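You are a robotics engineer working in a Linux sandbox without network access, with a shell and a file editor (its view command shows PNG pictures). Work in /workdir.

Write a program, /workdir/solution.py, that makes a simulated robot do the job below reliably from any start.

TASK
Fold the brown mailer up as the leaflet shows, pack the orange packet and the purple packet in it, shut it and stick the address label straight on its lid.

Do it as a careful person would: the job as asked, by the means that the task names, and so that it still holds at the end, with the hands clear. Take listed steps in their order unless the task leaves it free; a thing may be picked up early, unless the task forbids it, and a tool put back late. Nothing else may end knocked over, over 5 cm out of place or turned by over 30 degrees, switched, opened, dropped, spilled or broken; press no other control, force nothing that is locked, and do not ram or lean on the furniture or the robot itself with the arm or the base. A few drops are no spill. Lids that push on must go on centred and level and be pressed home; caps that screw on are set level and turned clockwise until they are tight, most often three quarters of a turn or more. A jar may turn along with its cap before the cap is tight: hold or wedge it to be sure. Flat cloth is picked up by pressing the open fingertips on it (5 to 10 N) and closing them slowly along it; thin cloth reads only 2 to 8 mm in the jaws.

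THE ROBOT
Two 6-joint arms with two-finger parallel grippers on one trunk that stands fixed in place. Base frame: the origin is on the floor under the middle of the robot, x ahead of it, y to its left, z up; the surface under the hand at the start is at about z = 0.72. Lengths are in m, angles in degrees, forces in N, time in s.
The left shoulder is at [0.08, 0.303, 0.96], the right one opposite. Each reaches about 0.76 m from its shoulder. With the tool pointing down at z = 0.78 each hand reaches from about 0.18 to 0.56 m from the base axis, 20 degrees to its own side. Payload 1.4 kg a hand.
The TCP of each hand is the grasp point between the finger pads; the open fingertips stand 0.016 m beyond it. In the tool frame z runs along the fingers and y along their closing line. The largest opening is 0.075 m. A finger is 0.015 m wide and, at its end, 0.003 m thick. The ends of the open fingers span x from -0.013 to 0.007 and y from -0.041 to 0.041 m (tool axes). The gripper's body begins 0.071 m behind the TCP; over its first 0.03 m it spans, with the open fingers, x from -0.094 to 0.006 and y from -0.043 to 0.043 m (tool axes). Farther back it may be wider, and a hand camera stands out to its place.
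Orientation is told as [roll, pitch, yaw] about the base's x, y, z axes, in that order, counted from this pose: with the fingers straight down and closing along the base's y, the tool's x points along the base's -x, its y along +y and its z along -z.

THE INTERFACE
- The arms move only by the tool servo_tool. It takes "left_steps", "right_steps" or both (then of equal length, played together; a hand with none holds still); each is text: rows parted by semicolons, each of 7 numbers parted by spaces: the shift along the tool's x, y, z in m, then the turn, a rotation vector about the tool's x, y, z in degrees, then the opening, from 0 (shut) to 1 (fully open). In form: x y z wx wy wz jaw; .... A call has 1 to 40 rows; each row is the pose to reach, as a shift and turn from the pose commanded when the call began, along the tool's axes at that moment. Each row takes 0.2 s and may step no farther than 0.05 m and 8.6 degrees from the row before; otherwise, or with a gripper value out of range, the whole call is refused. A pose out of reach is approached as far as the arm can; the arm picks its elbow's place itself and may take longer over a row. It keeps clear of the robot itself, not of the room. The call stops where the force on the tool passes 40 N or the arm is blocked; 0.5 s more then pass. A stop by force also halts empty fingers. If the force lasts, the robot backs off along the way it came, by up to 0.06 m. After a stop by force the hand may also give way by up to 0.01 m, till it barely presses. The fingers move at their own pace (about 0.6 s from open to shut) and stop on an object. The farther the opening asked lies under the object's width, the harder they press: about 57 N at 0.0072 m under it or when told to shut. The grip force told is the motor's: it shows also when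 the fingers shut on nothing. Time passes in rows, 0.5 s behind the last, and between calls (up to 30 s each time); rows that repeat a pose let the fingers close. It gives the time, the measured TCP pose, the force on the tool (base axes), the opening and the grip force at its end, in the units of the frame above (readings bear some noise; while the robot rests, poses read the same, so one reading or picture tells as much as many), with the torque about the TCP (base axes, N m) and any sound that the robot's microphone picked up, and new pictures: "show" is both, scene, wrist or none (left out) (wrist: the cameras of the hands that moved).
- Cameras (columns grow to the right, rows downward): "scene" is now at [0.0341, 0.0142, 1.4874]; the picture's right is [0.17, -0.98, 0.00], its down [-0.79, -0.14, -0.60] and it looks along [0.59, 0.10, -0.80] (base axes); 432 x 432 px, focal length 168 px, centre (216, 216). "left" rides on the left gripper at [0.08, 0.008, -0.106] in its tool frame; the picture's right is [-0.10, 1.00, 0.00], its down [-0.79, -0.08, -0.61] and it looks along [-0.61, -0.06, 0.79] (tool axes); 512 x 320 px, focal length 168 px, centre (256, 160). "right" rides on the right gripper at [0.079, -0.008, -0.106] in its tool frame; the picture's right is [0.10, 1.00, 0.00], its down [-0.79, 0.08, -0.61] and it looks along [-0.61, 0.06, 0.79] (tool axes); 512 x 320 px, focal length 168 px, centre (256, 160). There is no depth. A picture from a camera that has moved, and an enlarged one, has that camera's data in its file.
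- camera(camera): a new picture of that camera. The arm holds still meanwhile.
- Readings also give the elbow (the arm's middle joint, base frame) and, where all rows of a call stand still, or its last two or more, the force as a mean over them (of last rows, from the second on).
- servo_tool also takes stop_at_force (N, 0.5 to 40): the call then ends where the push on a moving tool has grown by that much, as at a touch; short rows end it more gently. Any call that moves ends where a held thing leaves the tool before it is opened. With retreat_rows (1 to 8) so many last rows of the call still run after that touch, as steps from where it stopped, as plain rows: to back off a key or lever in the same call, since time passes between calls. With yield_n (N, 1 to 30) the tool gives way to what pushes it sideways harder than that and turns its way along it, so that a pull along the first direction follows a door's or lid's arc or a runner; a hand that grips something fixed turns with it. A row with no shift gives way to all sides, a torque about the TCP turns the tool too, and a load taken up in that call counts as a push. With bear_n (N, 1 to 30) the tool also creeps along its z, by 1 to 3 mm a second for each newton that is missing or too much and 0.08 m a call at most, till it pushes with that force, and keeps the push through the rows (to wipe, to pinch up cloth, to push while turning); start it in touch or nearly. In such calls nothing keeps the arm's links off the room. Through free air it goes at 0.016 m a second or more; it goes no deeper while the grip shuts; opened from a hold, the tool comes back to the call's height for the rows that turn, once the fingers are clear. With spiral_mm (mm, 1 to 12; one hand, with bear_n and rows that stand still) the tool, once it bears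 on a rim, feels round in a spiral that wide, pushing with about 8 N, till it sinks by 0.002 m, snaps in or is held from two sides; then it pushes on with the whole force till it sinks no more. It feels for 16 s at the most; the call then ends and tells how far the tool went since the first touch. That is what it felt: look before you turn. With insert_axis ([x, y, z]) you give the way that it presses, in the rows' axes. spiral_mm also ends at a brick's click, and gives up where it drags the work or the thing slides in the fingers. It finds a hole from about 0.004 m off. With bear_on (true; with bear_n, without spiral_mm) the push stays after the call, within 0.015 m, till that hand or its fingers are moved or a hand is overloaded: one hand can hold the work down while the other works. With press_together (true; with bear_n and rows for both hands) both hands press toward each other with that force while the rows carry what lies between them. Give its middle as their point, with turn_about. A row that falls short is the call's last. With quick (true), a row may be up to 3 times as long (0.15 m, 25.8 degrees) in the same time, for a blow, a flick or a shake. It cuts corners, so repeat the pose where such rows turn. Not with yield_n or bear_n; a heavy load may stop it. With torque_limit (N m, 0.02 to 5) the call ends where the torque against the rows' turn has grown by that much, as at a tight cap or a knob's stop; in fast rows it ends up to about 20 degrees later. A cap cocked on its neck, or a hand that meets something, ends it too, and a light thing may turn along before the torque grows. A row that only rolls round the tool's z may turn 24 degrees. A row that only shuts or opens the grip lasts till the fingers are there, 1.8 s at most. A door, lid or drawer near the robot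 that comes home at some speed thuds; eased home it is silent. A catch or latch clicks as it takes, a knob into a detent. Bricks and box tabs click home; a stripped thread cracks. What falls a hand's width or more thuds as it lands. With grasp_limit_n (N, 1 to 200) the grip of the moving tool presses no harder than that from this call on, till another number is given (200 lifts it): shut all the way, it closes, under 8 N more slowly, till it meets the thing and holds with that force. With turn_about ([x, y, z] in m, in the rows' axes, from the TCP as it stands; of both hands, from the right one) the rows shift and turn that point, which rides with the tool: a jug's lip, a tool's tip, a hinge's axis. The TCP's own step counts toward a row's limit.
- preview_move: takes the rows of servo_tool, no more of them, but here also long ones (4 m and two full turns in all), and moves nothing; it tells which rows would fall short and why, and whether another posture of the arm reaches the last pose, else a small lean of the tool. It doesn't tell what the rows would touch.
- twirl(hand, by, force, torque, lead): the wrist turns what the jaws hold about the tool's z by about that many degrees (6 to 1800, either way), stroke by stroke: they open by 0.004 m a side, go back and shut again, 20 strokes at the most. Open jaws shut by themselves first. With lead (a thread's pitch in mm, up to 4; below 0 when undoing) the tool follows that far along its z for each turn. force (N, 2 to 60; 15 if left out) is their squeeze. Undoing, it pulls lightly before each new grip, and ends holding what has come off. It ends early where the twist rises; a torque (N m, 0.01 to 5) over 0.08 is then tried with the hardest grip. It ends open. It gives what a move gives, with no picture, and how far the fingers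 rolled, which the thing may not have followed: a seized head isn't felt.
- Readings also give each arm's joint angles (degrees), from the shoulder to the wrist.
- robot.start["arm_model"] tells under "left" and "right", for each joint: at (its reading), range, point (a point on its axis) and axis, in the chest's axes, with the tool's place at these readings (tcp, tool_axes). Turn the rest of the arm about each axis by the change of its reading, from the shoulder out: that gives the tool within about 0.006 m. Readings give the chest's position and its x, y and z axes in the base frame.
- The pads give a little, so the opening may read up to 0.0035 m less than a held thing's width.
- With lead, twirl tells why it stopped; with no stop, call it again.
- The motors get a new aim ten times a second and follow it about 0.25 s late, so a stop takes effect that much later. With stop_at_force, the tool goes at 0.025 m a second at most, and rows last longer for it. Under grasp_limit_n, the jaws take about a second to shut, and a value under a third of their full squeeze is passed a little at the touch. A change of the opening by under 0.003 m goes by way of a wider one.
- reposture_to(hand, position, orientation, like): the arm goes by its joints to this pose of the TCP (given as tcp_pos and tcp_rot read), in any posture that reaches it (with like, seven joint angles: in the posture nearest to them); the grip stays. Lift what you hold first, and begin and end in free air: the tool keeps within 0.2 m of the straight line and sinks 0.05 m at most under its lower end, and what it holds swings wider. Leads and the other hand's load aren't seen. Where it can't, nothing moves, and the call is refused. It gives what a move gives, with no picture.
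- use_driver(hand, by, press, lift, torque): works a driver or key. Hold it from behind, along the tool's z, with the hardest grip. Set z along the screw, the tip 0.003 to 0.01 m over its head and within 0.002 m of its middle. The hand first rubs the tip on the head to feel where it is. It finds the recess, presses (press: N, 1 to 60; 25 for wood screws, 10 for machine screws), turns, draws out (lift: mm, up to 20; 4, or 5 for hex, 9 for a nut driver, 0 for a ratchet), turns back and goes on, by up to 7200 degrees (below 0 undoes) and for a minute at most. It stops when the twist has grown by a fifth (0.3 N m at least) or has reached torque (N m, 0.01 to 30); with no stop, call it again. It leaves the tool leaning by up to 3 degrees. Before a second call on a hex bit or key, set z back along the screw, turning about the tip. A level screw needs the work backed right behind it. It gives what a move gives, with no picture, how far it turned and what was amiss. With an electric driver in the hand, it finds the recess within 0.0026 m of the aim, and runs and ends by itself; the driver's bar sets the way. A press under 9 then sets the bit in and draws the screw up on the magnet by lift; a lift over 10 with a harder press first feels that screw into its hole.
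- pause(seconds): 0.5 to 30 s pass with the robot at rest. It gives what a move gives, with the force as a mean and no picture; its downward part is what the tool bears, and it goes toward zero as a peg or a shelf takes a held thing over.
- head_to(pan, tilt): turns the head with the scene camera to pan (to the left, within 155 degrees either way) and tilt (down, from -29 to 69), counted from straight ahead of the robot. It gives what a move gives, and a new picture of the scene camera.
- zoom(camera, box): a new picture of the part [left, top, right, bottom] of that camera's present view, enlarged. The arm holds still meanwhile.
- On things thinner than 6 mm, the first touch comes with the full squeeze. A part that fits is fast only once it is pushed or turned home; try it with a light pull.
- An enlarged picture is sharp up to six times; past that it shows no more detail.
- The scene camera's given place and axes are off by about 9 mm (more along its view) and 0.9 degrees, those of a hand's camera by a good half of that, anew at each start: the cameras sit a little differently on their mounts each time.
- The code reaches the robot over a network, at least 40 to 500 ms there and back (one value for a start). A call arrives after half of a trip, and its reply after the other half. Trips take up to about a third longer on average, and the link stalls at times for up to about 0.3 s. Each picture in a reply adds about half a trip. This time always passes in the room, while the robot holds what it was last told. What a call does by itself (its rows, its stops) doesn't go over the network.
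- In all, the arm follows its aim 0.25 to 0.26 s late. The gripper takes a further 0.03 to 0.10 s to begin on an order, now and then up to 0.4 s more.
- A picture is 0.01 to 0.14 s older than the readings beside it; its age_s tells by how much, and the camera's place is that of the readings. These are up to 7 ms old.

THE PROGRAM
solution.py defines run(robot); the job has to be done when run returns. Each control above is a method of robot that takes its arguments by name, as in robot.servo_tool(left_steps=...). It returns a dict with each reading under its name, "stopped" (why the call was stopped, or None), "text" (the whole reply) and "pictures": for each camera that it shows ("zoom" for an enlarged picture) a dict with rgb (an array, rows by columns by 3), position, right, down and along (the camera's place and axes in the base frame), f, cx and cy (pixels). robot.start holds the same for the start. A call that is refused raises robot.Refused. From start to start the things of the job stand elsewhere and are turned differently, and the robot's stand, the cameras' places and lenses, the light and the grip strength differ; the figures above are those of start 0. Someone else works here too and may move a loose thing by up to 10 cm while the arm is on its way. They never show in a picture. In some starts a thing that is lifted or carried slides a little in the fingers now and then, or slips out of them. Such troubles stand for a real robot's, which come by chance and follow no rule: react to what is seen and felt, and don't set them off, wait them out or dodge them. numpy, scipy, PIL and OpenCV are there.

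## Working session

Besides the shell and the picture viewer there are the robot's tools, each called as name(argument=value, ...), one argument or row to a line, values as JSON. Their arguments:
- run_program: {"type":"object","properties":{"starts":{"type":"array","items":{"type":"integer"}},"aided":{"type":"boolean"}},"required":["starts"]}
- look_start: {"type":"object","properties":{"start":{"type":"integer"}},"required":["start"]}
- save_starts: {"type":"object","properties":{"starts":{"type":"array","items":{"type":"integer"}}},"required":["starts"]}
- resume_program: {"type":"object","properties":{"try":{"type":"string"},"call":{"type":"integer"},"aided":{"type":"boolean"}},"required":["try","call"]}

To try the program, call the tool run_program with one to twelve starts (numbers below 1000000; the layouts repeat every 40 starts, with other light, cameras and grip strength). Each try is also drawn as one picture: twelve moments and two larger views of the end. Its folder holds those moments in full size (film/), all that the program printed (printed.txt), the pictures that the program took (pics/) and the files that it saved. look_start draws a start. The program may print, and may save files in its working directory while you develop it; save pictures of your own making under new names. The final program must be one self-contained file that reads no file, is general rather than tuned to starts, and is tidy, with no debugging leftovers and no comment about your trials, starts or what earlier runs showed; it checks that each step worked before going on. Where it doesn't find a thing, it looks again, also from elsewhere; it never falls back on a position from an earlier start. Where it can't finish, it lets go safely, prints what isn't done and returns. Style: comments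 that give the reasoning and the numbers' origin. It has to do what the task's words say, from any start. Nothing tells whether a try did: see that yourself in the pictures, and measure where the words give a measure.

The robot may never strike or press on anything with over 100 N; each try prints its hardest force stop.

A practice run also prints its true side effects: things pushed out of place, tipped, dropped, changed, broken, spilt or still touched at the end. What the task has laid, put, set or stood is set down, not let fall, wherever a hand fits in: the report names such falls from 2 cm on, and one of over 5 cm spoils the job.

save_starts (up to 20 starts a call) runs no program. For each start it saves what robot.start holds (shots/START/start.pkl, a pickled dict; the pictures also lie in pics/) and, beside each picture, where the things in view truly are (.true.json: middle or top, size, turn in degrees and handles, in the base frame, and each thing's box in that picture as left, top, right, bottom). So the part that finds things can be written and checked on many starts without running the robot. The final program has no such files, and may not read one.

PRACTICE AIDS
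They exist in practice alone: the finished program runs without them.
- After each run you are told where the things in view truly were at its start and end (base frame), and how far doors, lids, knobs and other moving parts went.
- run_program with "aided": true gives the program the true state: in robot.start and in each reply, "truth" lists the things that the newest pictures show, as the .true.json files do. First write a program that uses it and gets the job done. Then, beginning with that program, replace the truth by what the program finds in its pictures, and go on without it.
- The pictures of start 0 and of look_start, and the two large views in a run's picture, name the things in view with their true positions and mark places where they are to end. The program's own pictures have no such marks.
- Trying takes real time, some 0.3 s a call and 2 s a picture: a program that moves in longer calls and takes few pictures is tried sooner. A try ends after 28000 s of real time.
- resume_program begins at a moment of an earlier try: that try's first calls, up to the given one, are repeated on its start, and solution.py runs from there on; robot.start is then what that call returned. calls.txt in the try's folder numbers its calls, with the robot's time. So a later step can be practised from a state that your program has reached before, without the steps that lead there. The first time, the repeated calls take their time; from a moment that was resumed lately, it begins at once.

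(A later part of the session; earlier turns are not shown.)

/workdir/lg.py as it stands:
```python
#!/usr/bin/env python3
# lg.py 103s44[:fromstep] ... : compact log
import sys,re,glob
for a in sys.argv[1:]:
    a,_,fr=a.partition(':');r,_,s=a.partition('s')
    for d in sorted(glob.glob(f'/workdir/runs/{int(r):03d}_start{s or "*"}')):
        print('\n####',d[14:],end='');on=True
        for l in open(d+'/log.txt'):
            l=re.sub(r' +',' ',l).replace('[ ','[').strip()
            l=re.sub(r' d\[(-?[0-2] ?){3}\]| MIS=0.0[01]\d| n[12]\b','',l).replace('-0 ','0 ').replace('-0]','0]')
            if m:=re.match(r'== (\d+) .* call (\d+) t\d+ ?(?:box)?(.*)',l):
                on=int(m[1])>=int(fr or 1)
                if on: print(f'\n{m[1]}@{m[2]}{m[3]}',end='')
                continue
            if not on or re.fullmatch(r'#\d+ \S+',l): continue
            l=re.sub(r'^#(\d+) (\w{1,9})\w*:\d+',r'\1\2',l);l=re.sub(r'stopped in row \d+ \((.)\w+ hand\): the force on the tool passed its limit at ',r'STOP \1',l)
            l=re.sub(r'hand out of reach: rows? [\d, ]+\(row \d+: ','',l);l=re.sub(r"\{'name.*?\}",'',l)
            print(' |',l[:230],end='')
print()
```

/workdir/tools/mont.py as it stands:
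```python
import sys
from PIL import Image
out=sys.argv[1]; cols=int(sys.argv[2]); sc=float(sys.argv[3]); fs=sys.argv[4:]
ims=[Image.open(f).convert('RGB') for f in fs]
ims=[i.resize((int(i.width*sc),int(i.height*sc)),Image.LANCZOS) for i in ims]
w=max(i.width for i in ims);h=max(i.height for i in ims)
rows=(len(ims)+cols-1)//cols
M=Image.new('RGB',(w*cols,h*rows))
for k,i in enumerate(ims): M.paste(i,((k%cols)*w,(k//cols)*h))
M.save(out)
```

```bash
cd /workdir && cat src/70_bench.py src/71_placing.py
```

```text
# --------------------------------------------------------------- the bench

def stance(heading, out=0.0, back=0.0):
    """A hand's axes over the mailer: see hand_at; it leans `out` toward +x and `back` toward +y."""
    return hand_at((0, 0, 0), heading, np.hypot(out, back), atan2(back, out)).R


def placed(point, axes, spot=(0, 0, 0)):
    """The hand pose with these axes that brings `spot`, in the tips' frame, to `point`."""
    return Pose(point - axes @ spot, axes)


def flank(side, depth):
    """A spot on the outer face of a shut finger, which is 3.3 mm thick and tapers by 1 in 5."""
    return np.array([0, side * (3.3 + 0.2 * depth), -depth])


def front_edge(depth):
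    return np.array([6.0, 0, -depth])


# How far, in degrees, a crease may be from where it is believed to be: lying flat or locked,
# lifted with its parent but never bent, bent earlier, and just worked on.
FIRM, FRESH, LOOSE, UNKNOWN = 0.3, 3, 5, 30
ASIDE = Pose((170, -35, 120), stance(135, 30, -12))     # where a hand waits, out of the camera's way


class Bench:
    """The mailer as last seen, and moves in its frame. These are written for the right hand and
    the right side of the mailer, and mirrored for the left."""

    def __init__(self, rig):
        self.rig = rig
        self.box = self.home = self.table = self.packets = None
        self.angles = dict.fromkeys(FOLDS, 0.0)
        self.beliefs = dict.fromkeys(FOLDS, (0.0, FIRM))
        self.ways_out = {}

    def side(self, hand):
        """The angles of the middle panels and of those on this hand's side, by kind."""
        return {kind: self.angles[panel_name(kind, hand)] for kind in CREASES}

    def look(self, hand="right", bent=None, camera="scene"):
        """Measure the mailer's place and angles; `bent` tells where the last step should have left creases."""
        for free in set(HANDS) - set(self.ways_out):
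            self.rig.get_in_step(free)
        bent = {panel_name(kind, hand): angle for kind, angle in (bent or {}).items()}
        lifted = set(bent)
        for name in FOLDS:
            if PARENT[name] in lifted:
                lifted.add(name)
                # Ears and wings may get bent by the way; the long creases of the lid do not.
                if self.beliefs[name] == (0.0, FIRM) and name not in ("lid", "tuck"):
                    self.beliefs[name] = 0.0, FRESH
        self.beliefs |= {name: (angle, UNKNOWN) for name, angle in bent.items()}
        shape, misfit = self.fit(camera, self.box, bent, 40)
        if misfit > 0.02 and camera == "scene":
            # The mailer may have been moved out of the picture, and a wide one tells where to.
            shape, misfit = min((shape, misfit), self.fit(camera, self.fit(camera, self.box, bent, 160)[0].box, bent, 40),
                                key=lambda fitted: fitted[1])
            if misfit > 0.1:
                raise Failed("the mailer does not look as it should")
        self.angles = shape.angles
        if camera == "scene":
            self.box = shape.box
        self.beliefs |= {name: (shape.angles[name], LOOSE) for name in FOLDS if self.beliefs[name][1] > FRESH}
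        return self.side(hand)

    def fit(self, camera, box, bent, margin):
        place = [*box.p[:2], box.yaw]
        expected, spread = np.array([(value, 10) for value in place] + list(self.beliefs.values())).T
        likely, before = (np.array(place + list(angles.values())) for angles in (self.angles | bent, self.angles))
        picture = self.rig.close_up(np.vstack([Shape(likely).rim(), Shape(before).rim()]), margin, camera)
        fit = Fit(picture, self.table.card_on_mat(picture), expected, spread)
        state = fit.solve(likely, before)
        return Shape(state), fit.misfit(state)

    @staticmethod
    def mirrored(hand, pose):
        flip = -SIDE[hand]
        return Pose(pose.p * (flip, 1, 1), np.diag([flip, 1, 1]) @ pose.R @ np.diag([1, flip, 1]))

    def tip(self, hand):
        return self.mirrored(hand, self.box.inverse() @ self.rig.tip(hand))

    def waypoint(self, hand, pose, opening=0.0, force=(0, 0, 0)):
        force = self.box.R @ (np.array(force) * (-SIDE[hand], 1, 1))
        return pushing(hand, self.box @ self.mirrored(hand, pose), force), opening

    def go(self, paths, step=25.0, **options):
        """`paths` gives each hand's waypoints: a pose (fingers shut), or (pose, opening[, force])."""
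        return self.rig.move(step, **options, **{
            hand: [self.waypoint(hand, *(point if isinstance(point, tuple) else (point,))) for point in path]
            for hand, path in paths.items()})

    def has_moved(self):
        """Measure the mailer's place alone."""
        before, beliefs = self.box, self.beliefs
        self.beliefs = {name: (angle, FIRM) for name, angle in self.angles.items()}
        self.look()
        self.beliefs = beliefs
        return not is_at(self.box, before, 6)

    def lock(self, hand, angles):
        for kind, angle in angles.items():
            self.angles[panel_name(kind, hand)], self.beliefs[panel_name(kind, hand)] = angle, (angle, FIRM)

    def let_go(self, hand):
        if hand in self.ways_out:
            self.go({hand: [(self.tip(hand).shifted(3 * Z), self.rig.arms[hand].opening), *self.ways_out.pop(hand)]})
            self.rig.get_in_step(hand)

    def follow(self, hand, path, most=5.0):
        """Go through (pose, opening, force) waypoints one by one. Where the tips lag, because the
        card resists more than `force`, lean on harder, by up to `most` N."""
        axes, extra = self.box.R * (-SIDE[hand], 1, 1), np.zeros(3)
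        for pose, opening, force in path:
            for _ in range(3):
                self.go({hand: [(pose, opening, force + extra)]}, 10)
                lag = pose.p - self.tip(hand).p
                # The added 1 mm per N keeps the stiff direction, along the hand, from taking all the force.
                extra += np.linalg.solve(axes.T @ give(hand, self.rig.tip(hand)) @ axes + np.eye(3), lag)
                extra *= min(1, most / (np.linalg.norm(extra) + 1e-9))
                if np.linalg.norm(lag) < 4:
                    break


# ------------------------------------------------- laying the mailer ready
# All folds are within reach of both arms only when the front wall faces the robot, and the
# floor's middle is 360 to 400 mm ahead of it.

BLANK_MIDDLE = np.array([0, 45.0, 0])
NEAREST = 315                       # with the mailer any nearer, a hand at its front would meet the robot's chest
# Around the mailer, the hands and their cameras come lower than a packet and than the feeder here:
LOW_ROOM = both_halves([(160, -150), (160, -65), (222, -65), (222, 150), (150, 230), (80, 268)])
HIGH_ROOM = both_halves([(265, -150), (295, -110), (295, 45), (268, 135), (238, 200), (150, 240), (60, 278)])


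def nearer_hand(y):
    return "left" if y > 0 else "right"


def work_place(table, packets):
    """Where the blank is best folded."""
    # The finger that lifts the front wall must come down either well on the table or well off it.
    ahead = max(382, table.edge + 125) if table.edge < 275 else np.clip(382, table.edge + 62, table.edge + 88)
    turned = Pose(R=rz(-90))
    on_packets = table.overlap(table.area([outline_at(packet, PACKET_SHAPE) for packet in packets]), [outline_at(turned, LOW_ROOM)])
    cost = (0.1 * table.overlap(table.taken, [outline_at(turned, HIGH_ROOM)]) + 6 * (on_packets > 50) + 0.001 * on_packets
            + ((table.x - ahead) / 3) ** 2 + ((table.y - 30) / 22) ** 2 + 1e4 * (table.x < NEAREST))
    x, y, _ = table.cheapest(cost)
    # The nearer hand does the work on the front and back walls; its end of the mailer is turned toward it.
    return on_table(x, y, -90 + SIDE[nearer_hand(y)] * np.interp(x, (320, 370), (0, 5)))


def sweep(yaw, by):
    """The outlines of the blank as it turns about its middle."""
    return [outline_at(Pose(R=rz(yaw + part)), BLANK_SHAPE - BLANK_MIDDLE[:2]) for part in np.linspace(0, by, 25)]


def turning_place(table, blank, home, packets):
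    """Where the blank's middle has room for the turn that is left, and that turn."""
    short, options = wrap(home.yaw - blank.yaw), []
    for by in (short, short - 360 * np.sign(short))[:1 + (abs(short) > 140)]:
        outlines = sweep(blank.yaw, by)
        cost = (0.3 * table.overlap(table.taken, outlines, 15) + 0.006 * table.overlap(table.x < table.edge, outlines)
                + 0.05 * table.overlap(table.area([outline_at(packet, PACKET_SHAPE) for packet in packets]), outlines, 10)
                + 0.5 * table.distance(blank @ BLANK_MIDDLE) + 0.4 * table.distance(home @ BLANK_MIDDLE) + abs(by))
        options.append((cost.min(), by, table.cheapest(cost)))
    return min(options)[:0:-1]


def pressing_at(hand, point):
    """A hand that presses on a point of the table; far out it leans toward its shoulder."""
    way = point - arm_base(hand)
    ahead, far = atan2(way[1], way[0]), np.interp(np.hypot(*way[:2]), (370, 600), (0, 1))
    return hand_at(point, ahead + SIDE[hand] * 70 * far, 36 * far, ahead + 180)


def drag(rig, paths, press=8.0):
    """Press with shut fingertips, and take what lies under them along each hand's path. The tips
    grip it with a friction of 1, the table with 0.4. They go 20 mm at a time, and after each such
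    stage the aim is set anew by how high they lie and how far they trail."""
    rig.move(30, **{hand: [(path[0].shifted(z * Z), 0) for z in (90, 12)] for hand, path in paths.items()})
    rig.move(5, **{hand: path[0].shifted(-4 * Z) for hand, path in paths.items()})
    # The tips creep ahead of what is under them, so they go a little farther than it has to.
    paths = {hand: path + [path[-1].shifted(unit(path[-1].p - path[-2].p + 1e-9) * min(8, np.linalg.norm(path[-1].p - path[0].p) / 4))]
             for hand, path in paths.items()}
    corners = [{hand: (pose, 0) for hand, pose in zip(paths, poses)} for poses in zip(*paths.values())]
    stages = [stage for start, end in zip(corners, corners[1:]) for stage in steps_between(start, end, 20, 90)]
    extra, ways = {hand: np.zeros(3) for hand in paths}, {}
    stages += stages[-1:] * 2
    for before, stage in zip(corners[:1] + stages, stages):
        goals = {hand: Pose((*pose.p[:2], rig.tip(hand).p[2]), pose.R) for hand, (pose, _) in stage.items()}
        if stage is not before:
            ways = {hand: stage[hand][0].p - before[hand][0].p for hand in paths}
        rig.move(8, **{hand: pushing(hand, goal, extra[hand] + press * (0.4 * ways[hand] / (np.linalg.norm(ways[hand]) + 1) - Z))
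                       for hand, goal in goals.items()})
        for hand, goal in goals.items():
            extra[hand] += 0.1 * (goal.p - rig.tip(hand).p) * (1, 1, 0)
            extra[hand] *= min(1, 6 / (np.linalg.norm(extra[hand]) + 1e-9))
    rig.move(15, **{hand: [pushing(hand, rig.tip(hand), -press * Z), rig.tip(hand).shifted(2 * Z),
                           rig.tip(hand).shifted(90 * Z)] for hand in paths})


def stroke_on_blank(table, blank, middle, by):
    """Both hands' paths that bring the flat blank as far toward `middle` and the turn `by` as one hold allows."""
    start = blank @ Pose(BLANK_MIDDLE)
    poses = [start.toward(Pose(middle, rz(blank.yaw + by)), share) @ Pose(-BLANK_MIDDLE) for share in np.linspace(0, 1, 9)]
    spots = [(0, 225), (0, 170), (0, -80), *both_halves([(165, 0), (115, 0), (100, -78), (100, 78), (92, 165)])]
    tracks = [np.array([pose @ (*spot, CARD) for pose in poses]) for spot in spots]
    options = []
    for left, right in permutations(tracks, 2):
        reach = np.array([np.linalg.norm((track - arm_base(hand))[:, :2], axis=1) for hand, track in zip(HANDS, (left, right))])
        room = np.min([left[:, 1] - right[:, 1] - 170, np.linalg.norm(left - right, axis=1) - 225, 570 - reach.max(0),
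                       reach.min(0) - 220, np.minimum(left[:, 0], right[:, 0]) - max(table.edge + 20, 270)], 0)
        count = np.argmin(np.r_[room > 0, False])
        options.append((count, room[:count + 1].min(), left, right))
    count, _, *best = max(options, key=lambda option: option[:2])
    return {hand: [pressing_at(hand, point) for point in track[:max(count, 3)]] for hand, track in zip(HANDS, best)}


def slide_packet(rig, packet, goal):
    """Draw a packet to `goal` under the fingertips, which reach farther than the jaws."""
    hand = min(HANDS, key=lambda hand: np.linalg.norm(packet.p - arm_base(hand)))
    # Pressed ahead of its middle, the packet would tip over its long edge.
    spot = packet @ (*unit(packet.R.T @ (goal - packet.p) + 1e-9)[:2] * (8, -7), PACKET[2] + 1)
    path = []
    for share in np.linspace(0, 1, 4):
        point = spot + share * (goal - packet.p)
        way = point - arm_base(hand)
        ahead, lean = atan2(way[1], way[0]), np.interp(np.hypot(*way[:2]), (400, 650), (0, 45))
        path.append(hand_at(point, ahead + SIDE[hand] * 80, lean, ahead + 180))
    drag(rig, {hand: path}, 5)
    rig.park(hand)


def clear_packets(rig, table, packets, needed):
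    """Slide the packets out of the outlines `needed`, to the nearest free places within reach."""
    for _ in range(5):
        cells = {colour: table.area([outline_at(packet, PACKET_SHAPE)]) for colour, packet in packets.items()}
        in_way = [colour for colour in packets if (cells[colour] * table.area(needed)).sum() > 8]
        if not in_way:
            return
        colour = max(in_way, key=lambda colour: abs(packets[colour].p[1]))
        packet, other = packets[colour], sum(cells.values()) - cells[colour]
        shape = [outline_at(Pose(R=packet.R), PACKET_SHAPE)]
        reach = np.minimum(*(table.distance(arm_base(hand)) for hand in HANDS))
        cost = (0.3 * table.overlap(table.taken + other + (table.x < table.edge), shape, 20)
                + 0.3 * table.overlap(table.area(needed), shape, 12) + table.distance(packet.p)
                + 2 * np.maximum(reach - 580, 0) + 2 * np.maximum(260 - reach, 0))
        slide_packet(rig, packet, table.cheapest(cost))
        packets |= {colour: find_packet(rig, colour) for colour in packets}


def is_at(box, home, within):
    return abs(box.p[0] - home.p[0]) < within and abs(box.p[1] - home.p[1]) < 1.5 * within and abs(wrap(box.yaw - home.yaw)) < 1 + within / 3


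def lay_ready(bench):
    """Turn and slide the flat blank to where it is folded."""
    rig, table, packets = bench.rig, bench.table, bench.packets
    bench.home = home = work_place(table, packets.values())
    for attempt in attempts(16, "the mailer does not slide into place"):
        middle, by = turning_place(table, bench.box, home, packets.values())
        clear_packets(rig, table, packets, [outline_at(home, LOW_ROOM), outline_at(bench.box, BLANK_SHAPE)])
        if is_at(bench.box, home, 6 + attempt / 2):
            return
        if abs(by) < 20:
            middle = home @ BLANK_MIDDLE
        elif np.linalg.norm(middle - bench.box @ BLANK_MIDDLE) > 35:
            by = 0
        paths = stroke_on_blank(table, bench.box, middle, np.clip(by, -70, 70))
        drag(rig, paths)
        rig.park(*HANDS)
        bench.box, _ = search_blank(rig.table_picture())
        bench.look()
        packets |= {colour: find_packet(rig, colour, packet) for colour, packet in packets.items()}


def square_up(bench, within=10):
    """Slide the partly folded mailer back to its place, by its flat sides or by the tops of its side walls."""
    for attempt in range(3):
        if is_at(bench.box, bench.home, 12 if attempt else within):
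            return
        paths = {}
        for hand in HANDS:
            bench.let_go(hand)
            spot = (Pose((79, -15, 57), stance(180, 22, -16)) if bench.side(hand)["outer"] > 80
                    else Pose((160, -8, CARD), stance(180, 4, -3)))
            paths[hand] = [bench.box.toward(bench.home, share) @ bench.mirrored(hand, spot) for share in (0, 0.5, 1)]
        drag(bench.rig, paths)
        bench.box = bench.home
        bench.go({hand: [ASIDE] for hand in HANDS})
        bench.look()
```

```bash
cd /workdir && cat src/76_sides.py src/78_flaps.py src/80_packets.py src/85_lid.py
```

```text
# -------------------------------------------------------------- side walls

def side_panel(outer, bend):
    """The inner wall's pose; `bend` is that of the two creases at the wall's top together."""
    top = min(0.8 * bend, 80)
    return folded("inner", {"outer": outer, "top": top, "inner": bend - top})


def lift_inner_wall(bench, hand):
    """Push on the flat side's free edge and carry it up in an arc. With 5 to 8 N that breaks the top
    crease; less would break the outer one, and more the inner one. Returns whether it has."""
    def on_edge(outer, bend, clear=0.0, force=0.0, up=0.0):
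        axes = stance(90, np.interp(outer + bend, (0, 12, 50), (3, 2, -22)), -23)
        return placed(side_panel(outer, bend) @ (197.7 + clear, -10, 0) + (level + up) * Z, axes, flank(1, 0)), 0, -force * X

    level = 0.0
    for attempt in range(4):
        bench.go({hand: [on_edge(0, 0, 8, up=z) for z in (50, 7)]})
        bench.go({hand: [on_edge(0, 0, 8, up=-3 - level)]}, 2)
        level += bench.tip(hand).p[2] - on_edge(0, 0)[0].p[2] - 0.2 * attempt
        bench.go({hand: [on_edge(0, 0, 8)] + [on_edge(0, 0, -2, 7, up) for up in (0, 0, -2)]}, 6)
        if bench.tip(hand).p[0] < 190:
            continue
        # At first the tip reaches no lower than the card, and would soon slip off it. After a short
        # lift the edge stays 2 mm above the table, and the tip gets a hold that lasts.
        bench.go({hand: [on_edge(1, 6, 0, 7), on_edge(1, 4, 0, 4), on_edge(1, 3, 0, 1), on_edge(1, 2, 5), on_edge(0, 0, 6, up=-1),
                         on_edge(0, 0, 5), on_edge(0, 0, -2, 7), on_edge(0, 0, -2, 7)]}, 5)
        bench.go({hand: [on_edge(o, b, 0, f) for o, b, f in ((2, 8, 7), (6, 20, 7), (8, 30, 7), (8, 45, 7), (8, 58, 5))]}, 8, rest=10)
        # A tip that has slipped off the edge has run on to where it was aimed.
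        held = np.linalg.norm(bench.rig.tip(hand).p - bench.rig.aim(hand).p) > 5
        bench.go({hand: [on_edge(8, 58, 15)]})
        if held:
            return True
    bench.go({hand: [ASIDE]})
    return False


def carry_side_up(bench, hand):
    """Take the lifted inner wall in the jaws, and pull the outer wall upright by it."""
    def astride(bend, depth, opening, clear=0.0):
        """The outer finger's pad on the free edge, `depth` up from its tip."""
        return placed(side_panel(0, bend) @ (197.7 + clear, -10, 0), stance(90, 0, -24), (0, -opening / 2, -depth)), opening

    def gripping(outer, bend, depth=23):
        axes = stance(90, 90 - outer - bend, np.interp(outer, (0, 45, 90), (-24, -31, -34)))
        return placed(side_panel(outer, bend) @ (197.7, -10, CARD / 2), axes, (0, 0, -depth))

    end = gripping(0, 90, 20)
    bench.go({hand: [astride(40, 0, 50, 25), astride(18, 14, 70, 10)]})
    bench.go({hand: [(*astride(b, 14, w), -2 * X) for b, w in ((18, 66), (32, 60), (46, 50), (60, 40), (75, 26))]
              + [astride(90, 20, 10)]}, 8)
    bench.go({hand: [end]}, rest=3)
    if bench.rig.width(hand) > 1:
        bench.go({hand: [(gripping(o, 90 - 0.88 * o), 0, 3 * np.array((-sin(o), 0, cos(o))))
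                         for o in range(15, 91, 15)]}, 8, rest=15)
        end = gripping(45, 45)
        bench.go({hand: [gripping(68, 32), end]}, 12)
    bench.go({hand: [(end, 20), (end, 20), (end.shifted(35 * Z), 20), ASIDE.shifted(20 * Z)]}, 12)


def raise_side(bench, hand):
    hold_floor(bench, OTHER[hand])
    side = bench.side(hand)
    for _ in attempts(5, f"the {hand} side wall does not come up"):
        if side["outer"] > 28:
            break
        if side["top"] + side["inner"] > 18 or lift_inner_wall(bench, hand):
            carry_side_up(bench, hand)
        side = bench.look(hand, {"outer": 48, "top": 36, "inner": 3})


def right_walls(bench, hand):
    """The side only rolls over ears that stand level, and only past a wing that is behind it."""
    def at_front(y, z):
        return Pose((68, y, z), stance(180, 35, -12))

    def behind_wing(x, y, z):
        return placed((x, y, z), stance(85, 12, -8), front_edge(0))

    def at_wing(y):
        return placed((108, y, 130), stance(150, 20, -35), flank(-1, 0))

    high = ASIDE.shifted(20 * Z)
    for attempt in range(4):
        side = bench.side(hand)
        wing = folded("wing", side) @ (108, 180, CARD)
        if side["front"] < 85 - attempt:
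            bench.go({hand: [at_front(-95, 110), at_front(-95, 42)]})
            bench.go({hand: [(at_front(-56, 42), 0, 2 * Y)] * 2 + [at_front(-95, 42)]}, 8)
            bench.go({hand: [at_front(-95, 110), high]})
        elif side["back"] > 83 and wing[1] > 51:
            break
        if side["back"] <= 83:
            far = wing[1] + 22
            bench.go({hand: [behind_wing(150, 40, 175), behind_wing(86, far, 175), behind_wing(86, far, 118)]})
            bench.go({hand: [(behind_wing(86, 49 - 2 * attempt, 122), 0, -1.5 * Y)] * 4 + [behind_wing(86, 78, 122)]}, 8)
            bench.go({hand: [behind_wing(100, 78, 180), behind_wing(150, 40, 180), high]})
        elif wing[1] <= 51:
            bench.go({hand: [at_wing(10), at_wing(30)]})
            bench.go({hand: [at_wing(52 + 2 * attempt)] * 2 + [at_wing(20)]}, 5)
            bench.go({hand: [high]})
        bench.look(hand, {"front": 88, "back": 86})


def roll_over(bench, hand):
    """Roll the side over the ears, and pinch the double wall until its tabs sink into their slots."""
    def on_inner(outer, bend, out, opening=0.0):
        """The inner finger's tip on the inner wall's outer face, 10 mm from its free edge."""
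        corner = np.interp(outer + bend, (150, 210), (3.3, 0))
        return placed(side_panel(outer, bend) @ (187.7, -12, 0), stance(90, out, -33), (0, opening / 2 + corner, 0))

    def astride(opening, deeper=0.0):
        """The outer pad where the outer wall's face belongs. The double wall is 10 mm thick."""
        return Pose((84.7 - max(opening, 10) / 2, y, z - 3), stance(90, 0, -33)) @ Pose(deeper * Z), opening

    clicks, side = bench.rig.clicks, bench.side(hand)
    if side["outer"] + side["top"] + side["inner"] < 125:
        rest = min(side["outer"] - 2, 45)
        start = on_inner(rest, 90 - rest, 12).shifted(25 * X)
        bench.go({hand: [start.shifted(35 * Z), start]})
        bench.go({hand: [(on_inner(o, b, out, w), w, -2 * X) for o, b, out, w in (
            (rest, 90 - rest, 12, 0), (70, 54, 12, 25), (85, 66, 18, 58), (90, 84, 24, 74))]}, 12)
    else:
        # A side that has sprung back out lies on the ears, and the outer finger stands it up again.
        bench.go({hand: [(on_inner(90, 90, 24, 60).shifted((x, 0, z)), 60) for x, z in ((45, 50), (45, 6), (0, 6))]}, 12)
    bench.go({hand: [(on_inner(90, b, out, w), w) for b, out, w in (
        (90, 24, 60), (110, 17, 53), (135, 9, 43), (150, 4, 33))]}, 8)
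    _, y, z = bench.tip(hand).p
    bench.go({hand: [astride(24)]}, 8, rest=25)
    for _ in range(5):
        # The slots give the tabs 1 mm of play, and they would skid right across. So the jaws
        # stroke the inner wall down, both while they shut and while they open again.
        bench.go({hand: [astride(19), astride(15)]})
        bench.go({hand: [astride(opening, 1.5 * row) for row, opening in enumerate(np.linspace(14, 7.5, 8), 1)]})
        bench.go({hand: [astride(*stroke) for stroke in ((10, 13), (13, 14.5), (16, 13), (20, 11))]})
        if bench.rig.clicks > clicks:
            break
    end, _ = astride(10)
    bench.go({hand: [(end, 30)] * 2 + [(end.shifted(100 * Z), 30), ASIDE.shifted(20 * Z)]}, 15)


def press_wall_top(bench, hand):
    """A wall that stays up without a click has its tabs only just in the slots."""
    top = Pose((76, -12, 56), stance(90, 0, -33))
    bench.go({hand: [top.shifted(z * Z) for z in (60, 10)]})
    bench.go({hand: [top] + [(top.shifted(-2 * Z), 0, -10 * Z)] * 3 + [top.shifted(5 * Z)]}, 6)
    bench.go({hand: [top.shifted(60 * Z), ASIDE.shifted(20 * Z)]})


def roll_side(bench, hand):
    clicks = bench.rig.clicks
    for _ in attempts(5, f"the {hand} wall's tabs do not take"):
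        right_walls(bench, hand)
        roll_over(bench, hand)
        if bench.rig.clicks == clicks and bench.look(hand, {"outer": 52, "top": 45, "inner": 60})["outer"] > 80:
            press_wall_top(bench, hand)
        if bench.rig.clicks > clicks:
            break
    bench.lock(hand, {"front ear": 89, "back ear": 89, "outer": 90, "top": 82, "inner": 98})
    bench.look()


# --------------------------------------------------------------- lid wings

def bend_wing(bench, hand, most):
    lid = bench.side(hand)

    def on_wing(angle, force=0.0):
        wing = folded("wing", lid | {"wing": angle})
        axes = stance(*blend(angle, {-40: (150, 55, 5), 0: (150, 55, 0), 60: (150, 58, -20), 160: (150, 61, -34)}))
        return Pose(wing @ (104, 143, -4), axes), 0, force * wing.R[:, 2]

    start, end = on_wing(-45)[0], on_wing(60)[0]
    bench.go({hand: [Pose(start.p + (50, -5, 10), start.toward(ASIDE, 0.5).R), start]})
    bench.go({hand: [on_wing(a, 4 if a < 60 else 3) for a in range(-20, 151, 24)]}, 8)
    bench.follow(hand, [on_wing(most, 3)])
    bench.rig.wait(SETTING_S)
    bench.go({hand: [on_wing(a) for a in (140, 115, 90)] + [end, ASIDE]}, 15)


def fold_wing(bench, hand):
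    held = Pose((1, -9, CARD), stance(188, 27, -5))
    hold_down(bench, OTHER[hand], held, way=[held.shifted((0, -50, 80)), held.shifted((0, -10, 60))])
    for attempt in attempts(3, f"the {hand} wing does not stay folded"):
        bend_wing(bench, hand, 165 + 4 * attempt)
        if bench.look(hand, {"wing": 94})["wing"] > 84:
            break
    bench.let_go(OTHER[hand])


# ----------------------------------------------------------------- packets

GENTLE_GRIP_N = 6                   # the full squeeze crushes a packet


def reach_room(hand, tip):
    """Like joint_room, but an elbow that is nearly straight has only millimetres left."""
    return min(joint_room(hand, tip), inverse(hand, tip)[2] - JOINT_LOW[2] - 13)


def packet_grip(bench, packet):
    """The hand, and its pose in the packet's frame, that suit both the pick and the mailer best."""
    options = []
    for hand, frame, lean in product(HANDS, (packet, packet @ Pose(R=rz(180))), range(15, 31, 5)):
        grip = hand_at((-8, 0, 5), 0, lean, 180)
        laid = bench.box @ Pose(R=rz(90 - 90 * SIDE[hand]))
        room = min(reach_room(hand, pose @ grip) for pose in (frame, frame.shifted(60 * Z), laid))
        options.append((min(room, 25) - abs(lean - 22) / 10, hand, frame, grip))
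    return max(options, key=lambda option: option[0])


def carry_in(bench, hand, frame, grip, layer):
    """Take the packet at `frame` and lay it in the tray. The hand comes in from the front, under
    the wings. Returns whether the jaws still had the packet down there."""
    def packet_at(x, y, z):
        return bench.box @ Pose((-x * SIDE[hand], y, z), rx(9) @ rz(90 - 90 * SIDE[hand]))

    def holding(x, y, z):
        return packet_at(x, y, z) @ grip

    rig, pick, level, is_laid = bench.rig, frame @ grip, CARD + layer * PACKET[2] + 3, False
    rig.move(15, **{hand: pick})
    rig.move(rest=5, grasp_limit_n=GENTLE_GRIP_N, **{hand: (pick, 0)})
    if abs(rig.width(hand) - PACKET[1]) > 6:
        rig.move(15, **{hand: [(pick, FULL_OPENING), pick.shifted(70 * Z)]})
    else:
        # It is carried low, so that it would not fall far. The wrist cannot roll through a yaw of 180.
        lifted, waiting = frame.shifted(32 * Z), packet_at(200, -60, 32)
        halfway = Pose((lifted.p + waiting.p) / 2, rz((lifted.yaw + waiting.yaw) / 2))
        rig.move(20, **{hand: [pose @ grip for pose in (lifted, halfway, waiting)]})
        bench.has_moved()
        beside, ahead, high, low = holding(165, -60, 75), holding(-4, -60, 75), holding(-4, -14, 70), holding(-4, 0, level)
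        rig.move(20, **{hand: [holding(175, -60, 32), beside]})
        if rig.width(hand) > PACKET[1] - 6:
            rig.move(20, **{hand: [ahead, high]})
            rig.move(10, rest=2, **{hand: [holding(-4, -4, level + 12), low]})
            is_laid = rig.width(hand) > PACKET[1] - 6
            rig.move(rest=2, **{hand: (low, 56)})
            rig.move(12, **{hand: [holding(-4, -3, level + 20), (high, 10), ahead, beside]})
    rig.move(grasp_limit_n=200, **{hand: (rig.aim(hand).shifted(30 * Z), FULL_OPENING)})
    rig.park(hand)
    return is_laid


def is_packed(bench, colour, layer, is_laid):
    """Whether the packet's top shows well within the walls. Glare can make it as pale as the card;
    then what the jaws felt has to do."""
    picture = bench.rig.close_up(bench.box.p, 110)
    packet, contrast = match_outline(picture, coloured(picture, colour, 1), PACKET_SHAPE, (CARD + (layer + 1) * PACKET[2],),
                                     (0, 0), (45, 35), 1.5, range(0, 180, 5), bench.box)
    return (abs(outline_at(bench.box.inverse() @ packet, PACKET_SHAPE)) < (78, 54)).all() if contrast > 0.17 else is_laid


def pack(bench, colour, layer):
    rig = bench.rig
    rig.park(*HANDS)
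    for _ in attempts(7, f"the {colour} packet does not go in"):
        packet = find_packet(rig, colour)
        room, hand, frame, grip = packet_grip(bench, packet)
        if room < 4:
            slide_packet(rig, packet, packet.p + 80 * unit(bench.box @ (-250, 0, 0) - packet.p))
            continue
        rig.move(35, **{hand: ((frame @ grip).shifted(70 * Z), FULL_OPENING)})
        # From above it, the hand's own camera tells whether the packet is still there.
        picture = rig.hand_picture(hand)
        frame, contrast = match_outline(picture, coloured(picture, colour), PACKET_SHAPE, (0, PACKET[2]), frame.p, (15, 15), 1,
                                        frame.yaw + np.arange(-9, 10, 1.5))
        if contrast < 0.6:
            rig.park(hand)
            continue
        is_laid = carry_in(bench, hand, frame, grip, layer)
        bench.look()
        if is_packed(bench, colour, layer, is_laid):
            return


# ----------------------------------------------------------------- the lid

SIDE_VIEW = Pose((160, -35, 205), stance(150, 28, -12))


def fence_in(bench, hand):
    """Stand the open fingers behind the back wall, the lower one on the table: the packed tray
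    cannot be held down any more, and this keeps it from being pushed away."""
    stand = placed((48, 57, 0), stance(90, 45, 7), (6, -35 - 3.3, 0))
    hold_down(bench, hand, stand, 70, [stand.shifted((115, 16, 30)), stand.shifted((0, 12, 10))])


def crease_lid(bench, hand, lid):
    """Break the tuck flap's crease and the lid's, in one grip on the flap."""
    def gripping(angle, tuck=0.0, depth=30):
        flap = folded("tuck", lid | {"lid": angle, "tuck": tuck})
        return Pose(flap @ (0, 257.7 - depth, CARD / 2), flap.R @ rx(-90) @ stance(180, 34, 0))

    up = lid["lid"]
    bench.go({hand: [(gripping(up, 0, -15).shifted((80, -70, 0)), 40), (gripping(up, 0, -15).shifted(30 * X), 40), (gripping(up), 40)]})
    bench.go({hand: [gripping(up)]}, rest=3)
    bench.go({hand: [(gripping(5, a).shifted(3 * Y), 0, (0, 2, -4)) for a in range(11, 72, 15)]}, 8, rest=20)
    bench.go({hand: [(gripping(a, 74 - a).shifted(3 * Y), 0, (0, 1, -4)) for a in range(15, 66, 10)]}, 10, rest=25)
    bench.go({hand: [(gripping(a, 74 - a).shifted(3 * Y), 0, (0, 1, -1)) for a in (55, 45, 36)]}, 12)
    bench.go({hand: [(gripping(36, 38, depth).shifted(3 * Y), 24) for depth in (30, 30, -14)]}, 15)


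def fold_tuck(bench, hand, lid):
    """Push the flap's edge toward the lid's hinge: that bends the flap without shutting the lid."""
    def on_edge(angle, tuck, push=0.0, clear=0.0):
        edge = folded("tuck", lid | {"lid": angle, "tuck": tuck}) @ (-12, 257.7 + clear, 0)
        way = unit(folded("back", lid) @ (-12, 107.2, 0) - edge)
        lean = min(20, 252 - lid["back"] - angle - tuck)
        return placed(edge, rx(-lean) @ stance(180, 34, 0), flank(-1, 9)), 0, push * (way - 0.2 * Z)

    start = on_edge(lid["lid"], lid["tuck"], clear=14)[0]
    bench.go({hand: [start.shifted((60, -25, 35)), start.shifted((0, -12, 15)), start]}, 15)
    for tuck in np.linspace(lid["tuck"], 120, 7)[1:]:
        bench.follow(hand, [on_edge(np.interp(tuck, (lid["tuck"], 70), (lid["lid"], 46)), tuck, 7)])
    bench.rig.wait(SETTING_S)
    end = on_edge(42, 55, clear=10)[0]
    bench.go({hand: [on_edge(44, tuck) for tuck in (105, 85, 70)] + [end, end.shifted(50 * Z)]}, 12)


def shut_lid(bench, hand, lid):
    """The front fingertip steers the flap in behind the front wall while the rear one lowers the lid."""
    def fingers(y, z, opening, lean, push=0.0, down=0.0):
        pose = placed((-12, y + hinge, z), rx(lean) @ stance(180, 30, 0), (6, opening / 2, 0))
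        return pose, opening, np.array((0, push, -down))

    hinge = 54.7 * cos(lid["back"]) - 2
    bench.go({hand: [fingers(-36, 175, 46, 0), fingers(-36, 145, 46, 0)]})
    for w in ((-38, 119, 46, 0, 2, 3), (-37, 101, 46, 8, 3, 5), (-36, 80, 46, 16, 4, 5), (-38, 70, 46, 19, 4, 5), (-42, 62, 46, 20, 3, 5)):
        bench.follow(hand, [fingers(*w)])
    for w in ((-62, 67, 62, 10, 0, 4), (-78, 64, 72, 5, 0, 4), (-86, 57, 72, 0, 0, 6), (-86, 57, 72, 0, 0, 12)):
        bench.go({hand: [fingers(*w)]}, 7, rest=3)
    bench.rig.wait(SETTING_S)
    bench.go({hand: [fingers(-86, 58, 72, 0), fingers(-86, 120, 72, 0)]}, 10)


def shut_mailer(bench, hand="right"):
    def measure(lid, tuck):
        """From above, the lid's angles hardly show, so the hand looks at them from the side."""
        here, opening = bench.tip(hand), bench.rig.arms[hand].opening
        bench.go({hand: [(Pose((*here.p[:2], max(here.p[2] + 15, 175)), here.R), opening), (SIDE_VIEW, opening)]})
        bench.look(hand, {"lid": lid, "tuck": tuck}, camera=hand)
        bench.has_moved()
        return bench.side(hand)

    fence_in(bench, OTHER[hand])
    lid = bench.side(hand)
    for _ in attempts(3, "the lid does not fold"):
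        crease_lid(bench, hand, lid)
        lid = measure(36, 26)
        if lid["lid"] > 20 and lid["tuck"] > 12:
            break
    for _ in attempts(6, "the lid does not stay shut"):
        if lid["tuck"] < 55:
            fold_tuck(bench, hand, lid)
            lid = measure(36, 70)
        else:
            shut_lid(bench, hand, lid)
            lid = measure(92, 86)
        if lid["back"] + lid["lid"] > 172:
            break
    bench.let_go(OTHER[hand])
    for side in HANDS:
        bench.lock(side, {"front": 88, "back": 89, "lid": 92, "tuck": 86, "wing": 92})
```

```bash
cd /workdir && ./lg.py 133s91:15 | cut -c1-2500; ./lg.py 133s84:17 | cut -c1-3000; ./lg.py 133s105:11 | cut -c1-2500
```

```text
#### 133_start91
15@333 [400 59] -92 | #335 match likeliest:1 [254 348] 24 c0.82 | #338 match pack:12 [254 352] 28 c0.86 | ! 339 carry_in:10 left the arm would meet the robot's body; short by 0.012 m and 0.0 degrees) | ! 340 carry_in:11 left the arm would meet the robot's body; short by 0.013 m and 0.0 degrees) | #346 match is_packed:4 [367 106] -92 c0.19 | #347 match likeliest:1 [254 348] 24 c0.82 | #350 match pack:12 [254 352] 28 c0.87 | #358 match is_packed:4 [367 106] -92 c0.19 | #359 match likeliest:1 [254 348] 24 c0.82 | #362 match pack:12 [255 352] 28 c0.86 | #370 match is_packed:4 [367 106] -92 c0.19 | #371 match likeliest:1 [254 348] 24 c0.82 | #374 match pack:12 [255 352] 28 c0.86 | #382 match is_packed:4 [367 106] -92 c0.19 | #383 match likeliest:1 [254 348] 24 c0.82 | #386 match pack:12 [254 352] 28 c0.86 | #394 match is_packed:4 [367 106] -92 c0.19 | #395 match likeliest:1 [254 348] 24 c0.82 | #398 match pack:12 [254 352] 28 c0.86 | #406 match is_packed:4 [367 106] -92 c0.19 | #407 match likeliest:1 [254 348] 24 c0.82 | #410 match pack:12 [255 352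] 28 c0.86 | #418 match is_packed:4 [367 106] -92 c0.19 | EXC Failed('the orange packet does not go in') ['pack:for _ in attempts(7, f"the {colour} pack', 'attempts:raise Failed(complaint)']

#### 133_start84
17@406 [384 35] -88 | 419shut_mail d[1 -3 0] MIS=0.036 Lid=33. Tk=35 | 420has_moved mv[-1 3 1] | 443shut_mail Tk=70 | 444has_moved mv[-2 2 2] | 465shut_mail d[2 11 -1] Lid=54. Tk=57 | 466has_moved mv[-2 -11 1] | 488shut_mail Tk=34 Rw=89/93 | 512shut_mail d[0 -11 2] Lid=47. Tk=57 | 513has_moved mv[0 11 -1] Lid=54/47 | 534shut_mail d[2 3 1] Lid=55. Tk=33 | 535has_moved mv[-2 -3 0] | 558shut_mail d[-2 -5 1] Lid=45. Tk=65 | 559has_moved mv[3 6 0] | EXC Failed('the lid does not stay shut') ['shut_mailer:for _ in attempts(6, "the lid does not s', 'attempts:raise Failed(complaint)']

#### 133_start105
11@428 [384 251] -92 | ! limit 448 roll_over:34 right 1 of 16 | 449roll_side F=82. Ro=8 Rt=86 Ri=15 | 453right_wal F=88. | 474roll_side Rt=75 Ri=23 | EXC Failed("the right wall's tabs do not take") ['roll_side:for _ in attempts(5, f"the {hand} wall\'s', 'attempts:raise Failed(complaint)']
```

```bash
cd /workdir && cat pic.sh tr.sh; ./tr.sh 133s91 335 346; ./pic.sh 3 1 133s91:335 338 346
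```

```text
#!/bin/bash
# pic.sh cols scale run:call ...
cd /workdir; c=$1; s=$2; shift; shift; F=""; for a in "$@"; do case $a in *:*) r=${a%:*};; esac; F="$F $(ls runs/$(printf %03d ${r%%s*})_start$([[ $r == *s* ]] && echo ${r#*s} || echo "*")/s$(printf %04d ${a#*:}).jpg)"; done; python3 tools/mont.py /tmp/m.png $c $s $F
#!/bin/bash
# tr.sh run from to: trace lines
cd /workdir; awk -v a=$2 -v b=$3 '{n=substr($1,2)+0} n>=a&&n<=b' runs/$(printf %03d ${1%%s*})_start$([[ $1 == *s* ]] && echo ${1#*s} || echo "*")/trace.txt | sed 's/  */ /g; s/\[ /[/g; s/-0\([] ]\)/0\1/g; s/ d\[-\?[012] -\?[012] -\?[01]\]//; s/ w0\.[0-9]//g; s/ t[0-9][0-9]* / /'
#337 pack:9 |l [278 -160 76] e[0 1 1] F[1 -1 3] w75.0
#339 carry_in:10 |l [280 -161 45] e[0 0 0] F[1 -1 3] w75.0
#340 carry_in:11 |l [281 -161 45] e[0 0 0] F[-1 1 0] w56.8
#341 carry_in:13 |l [281 -161 45] e[0 0 0] F[0 0 -1] w42.3
#342 carry_in:28 |l [281 -161 75] e[0 1 0] F[-1 0 -2] w74.8
#343 park:3 |l [388 -171 229] e[-2 2 -1] F[-3 -3 -2] w74.8
```

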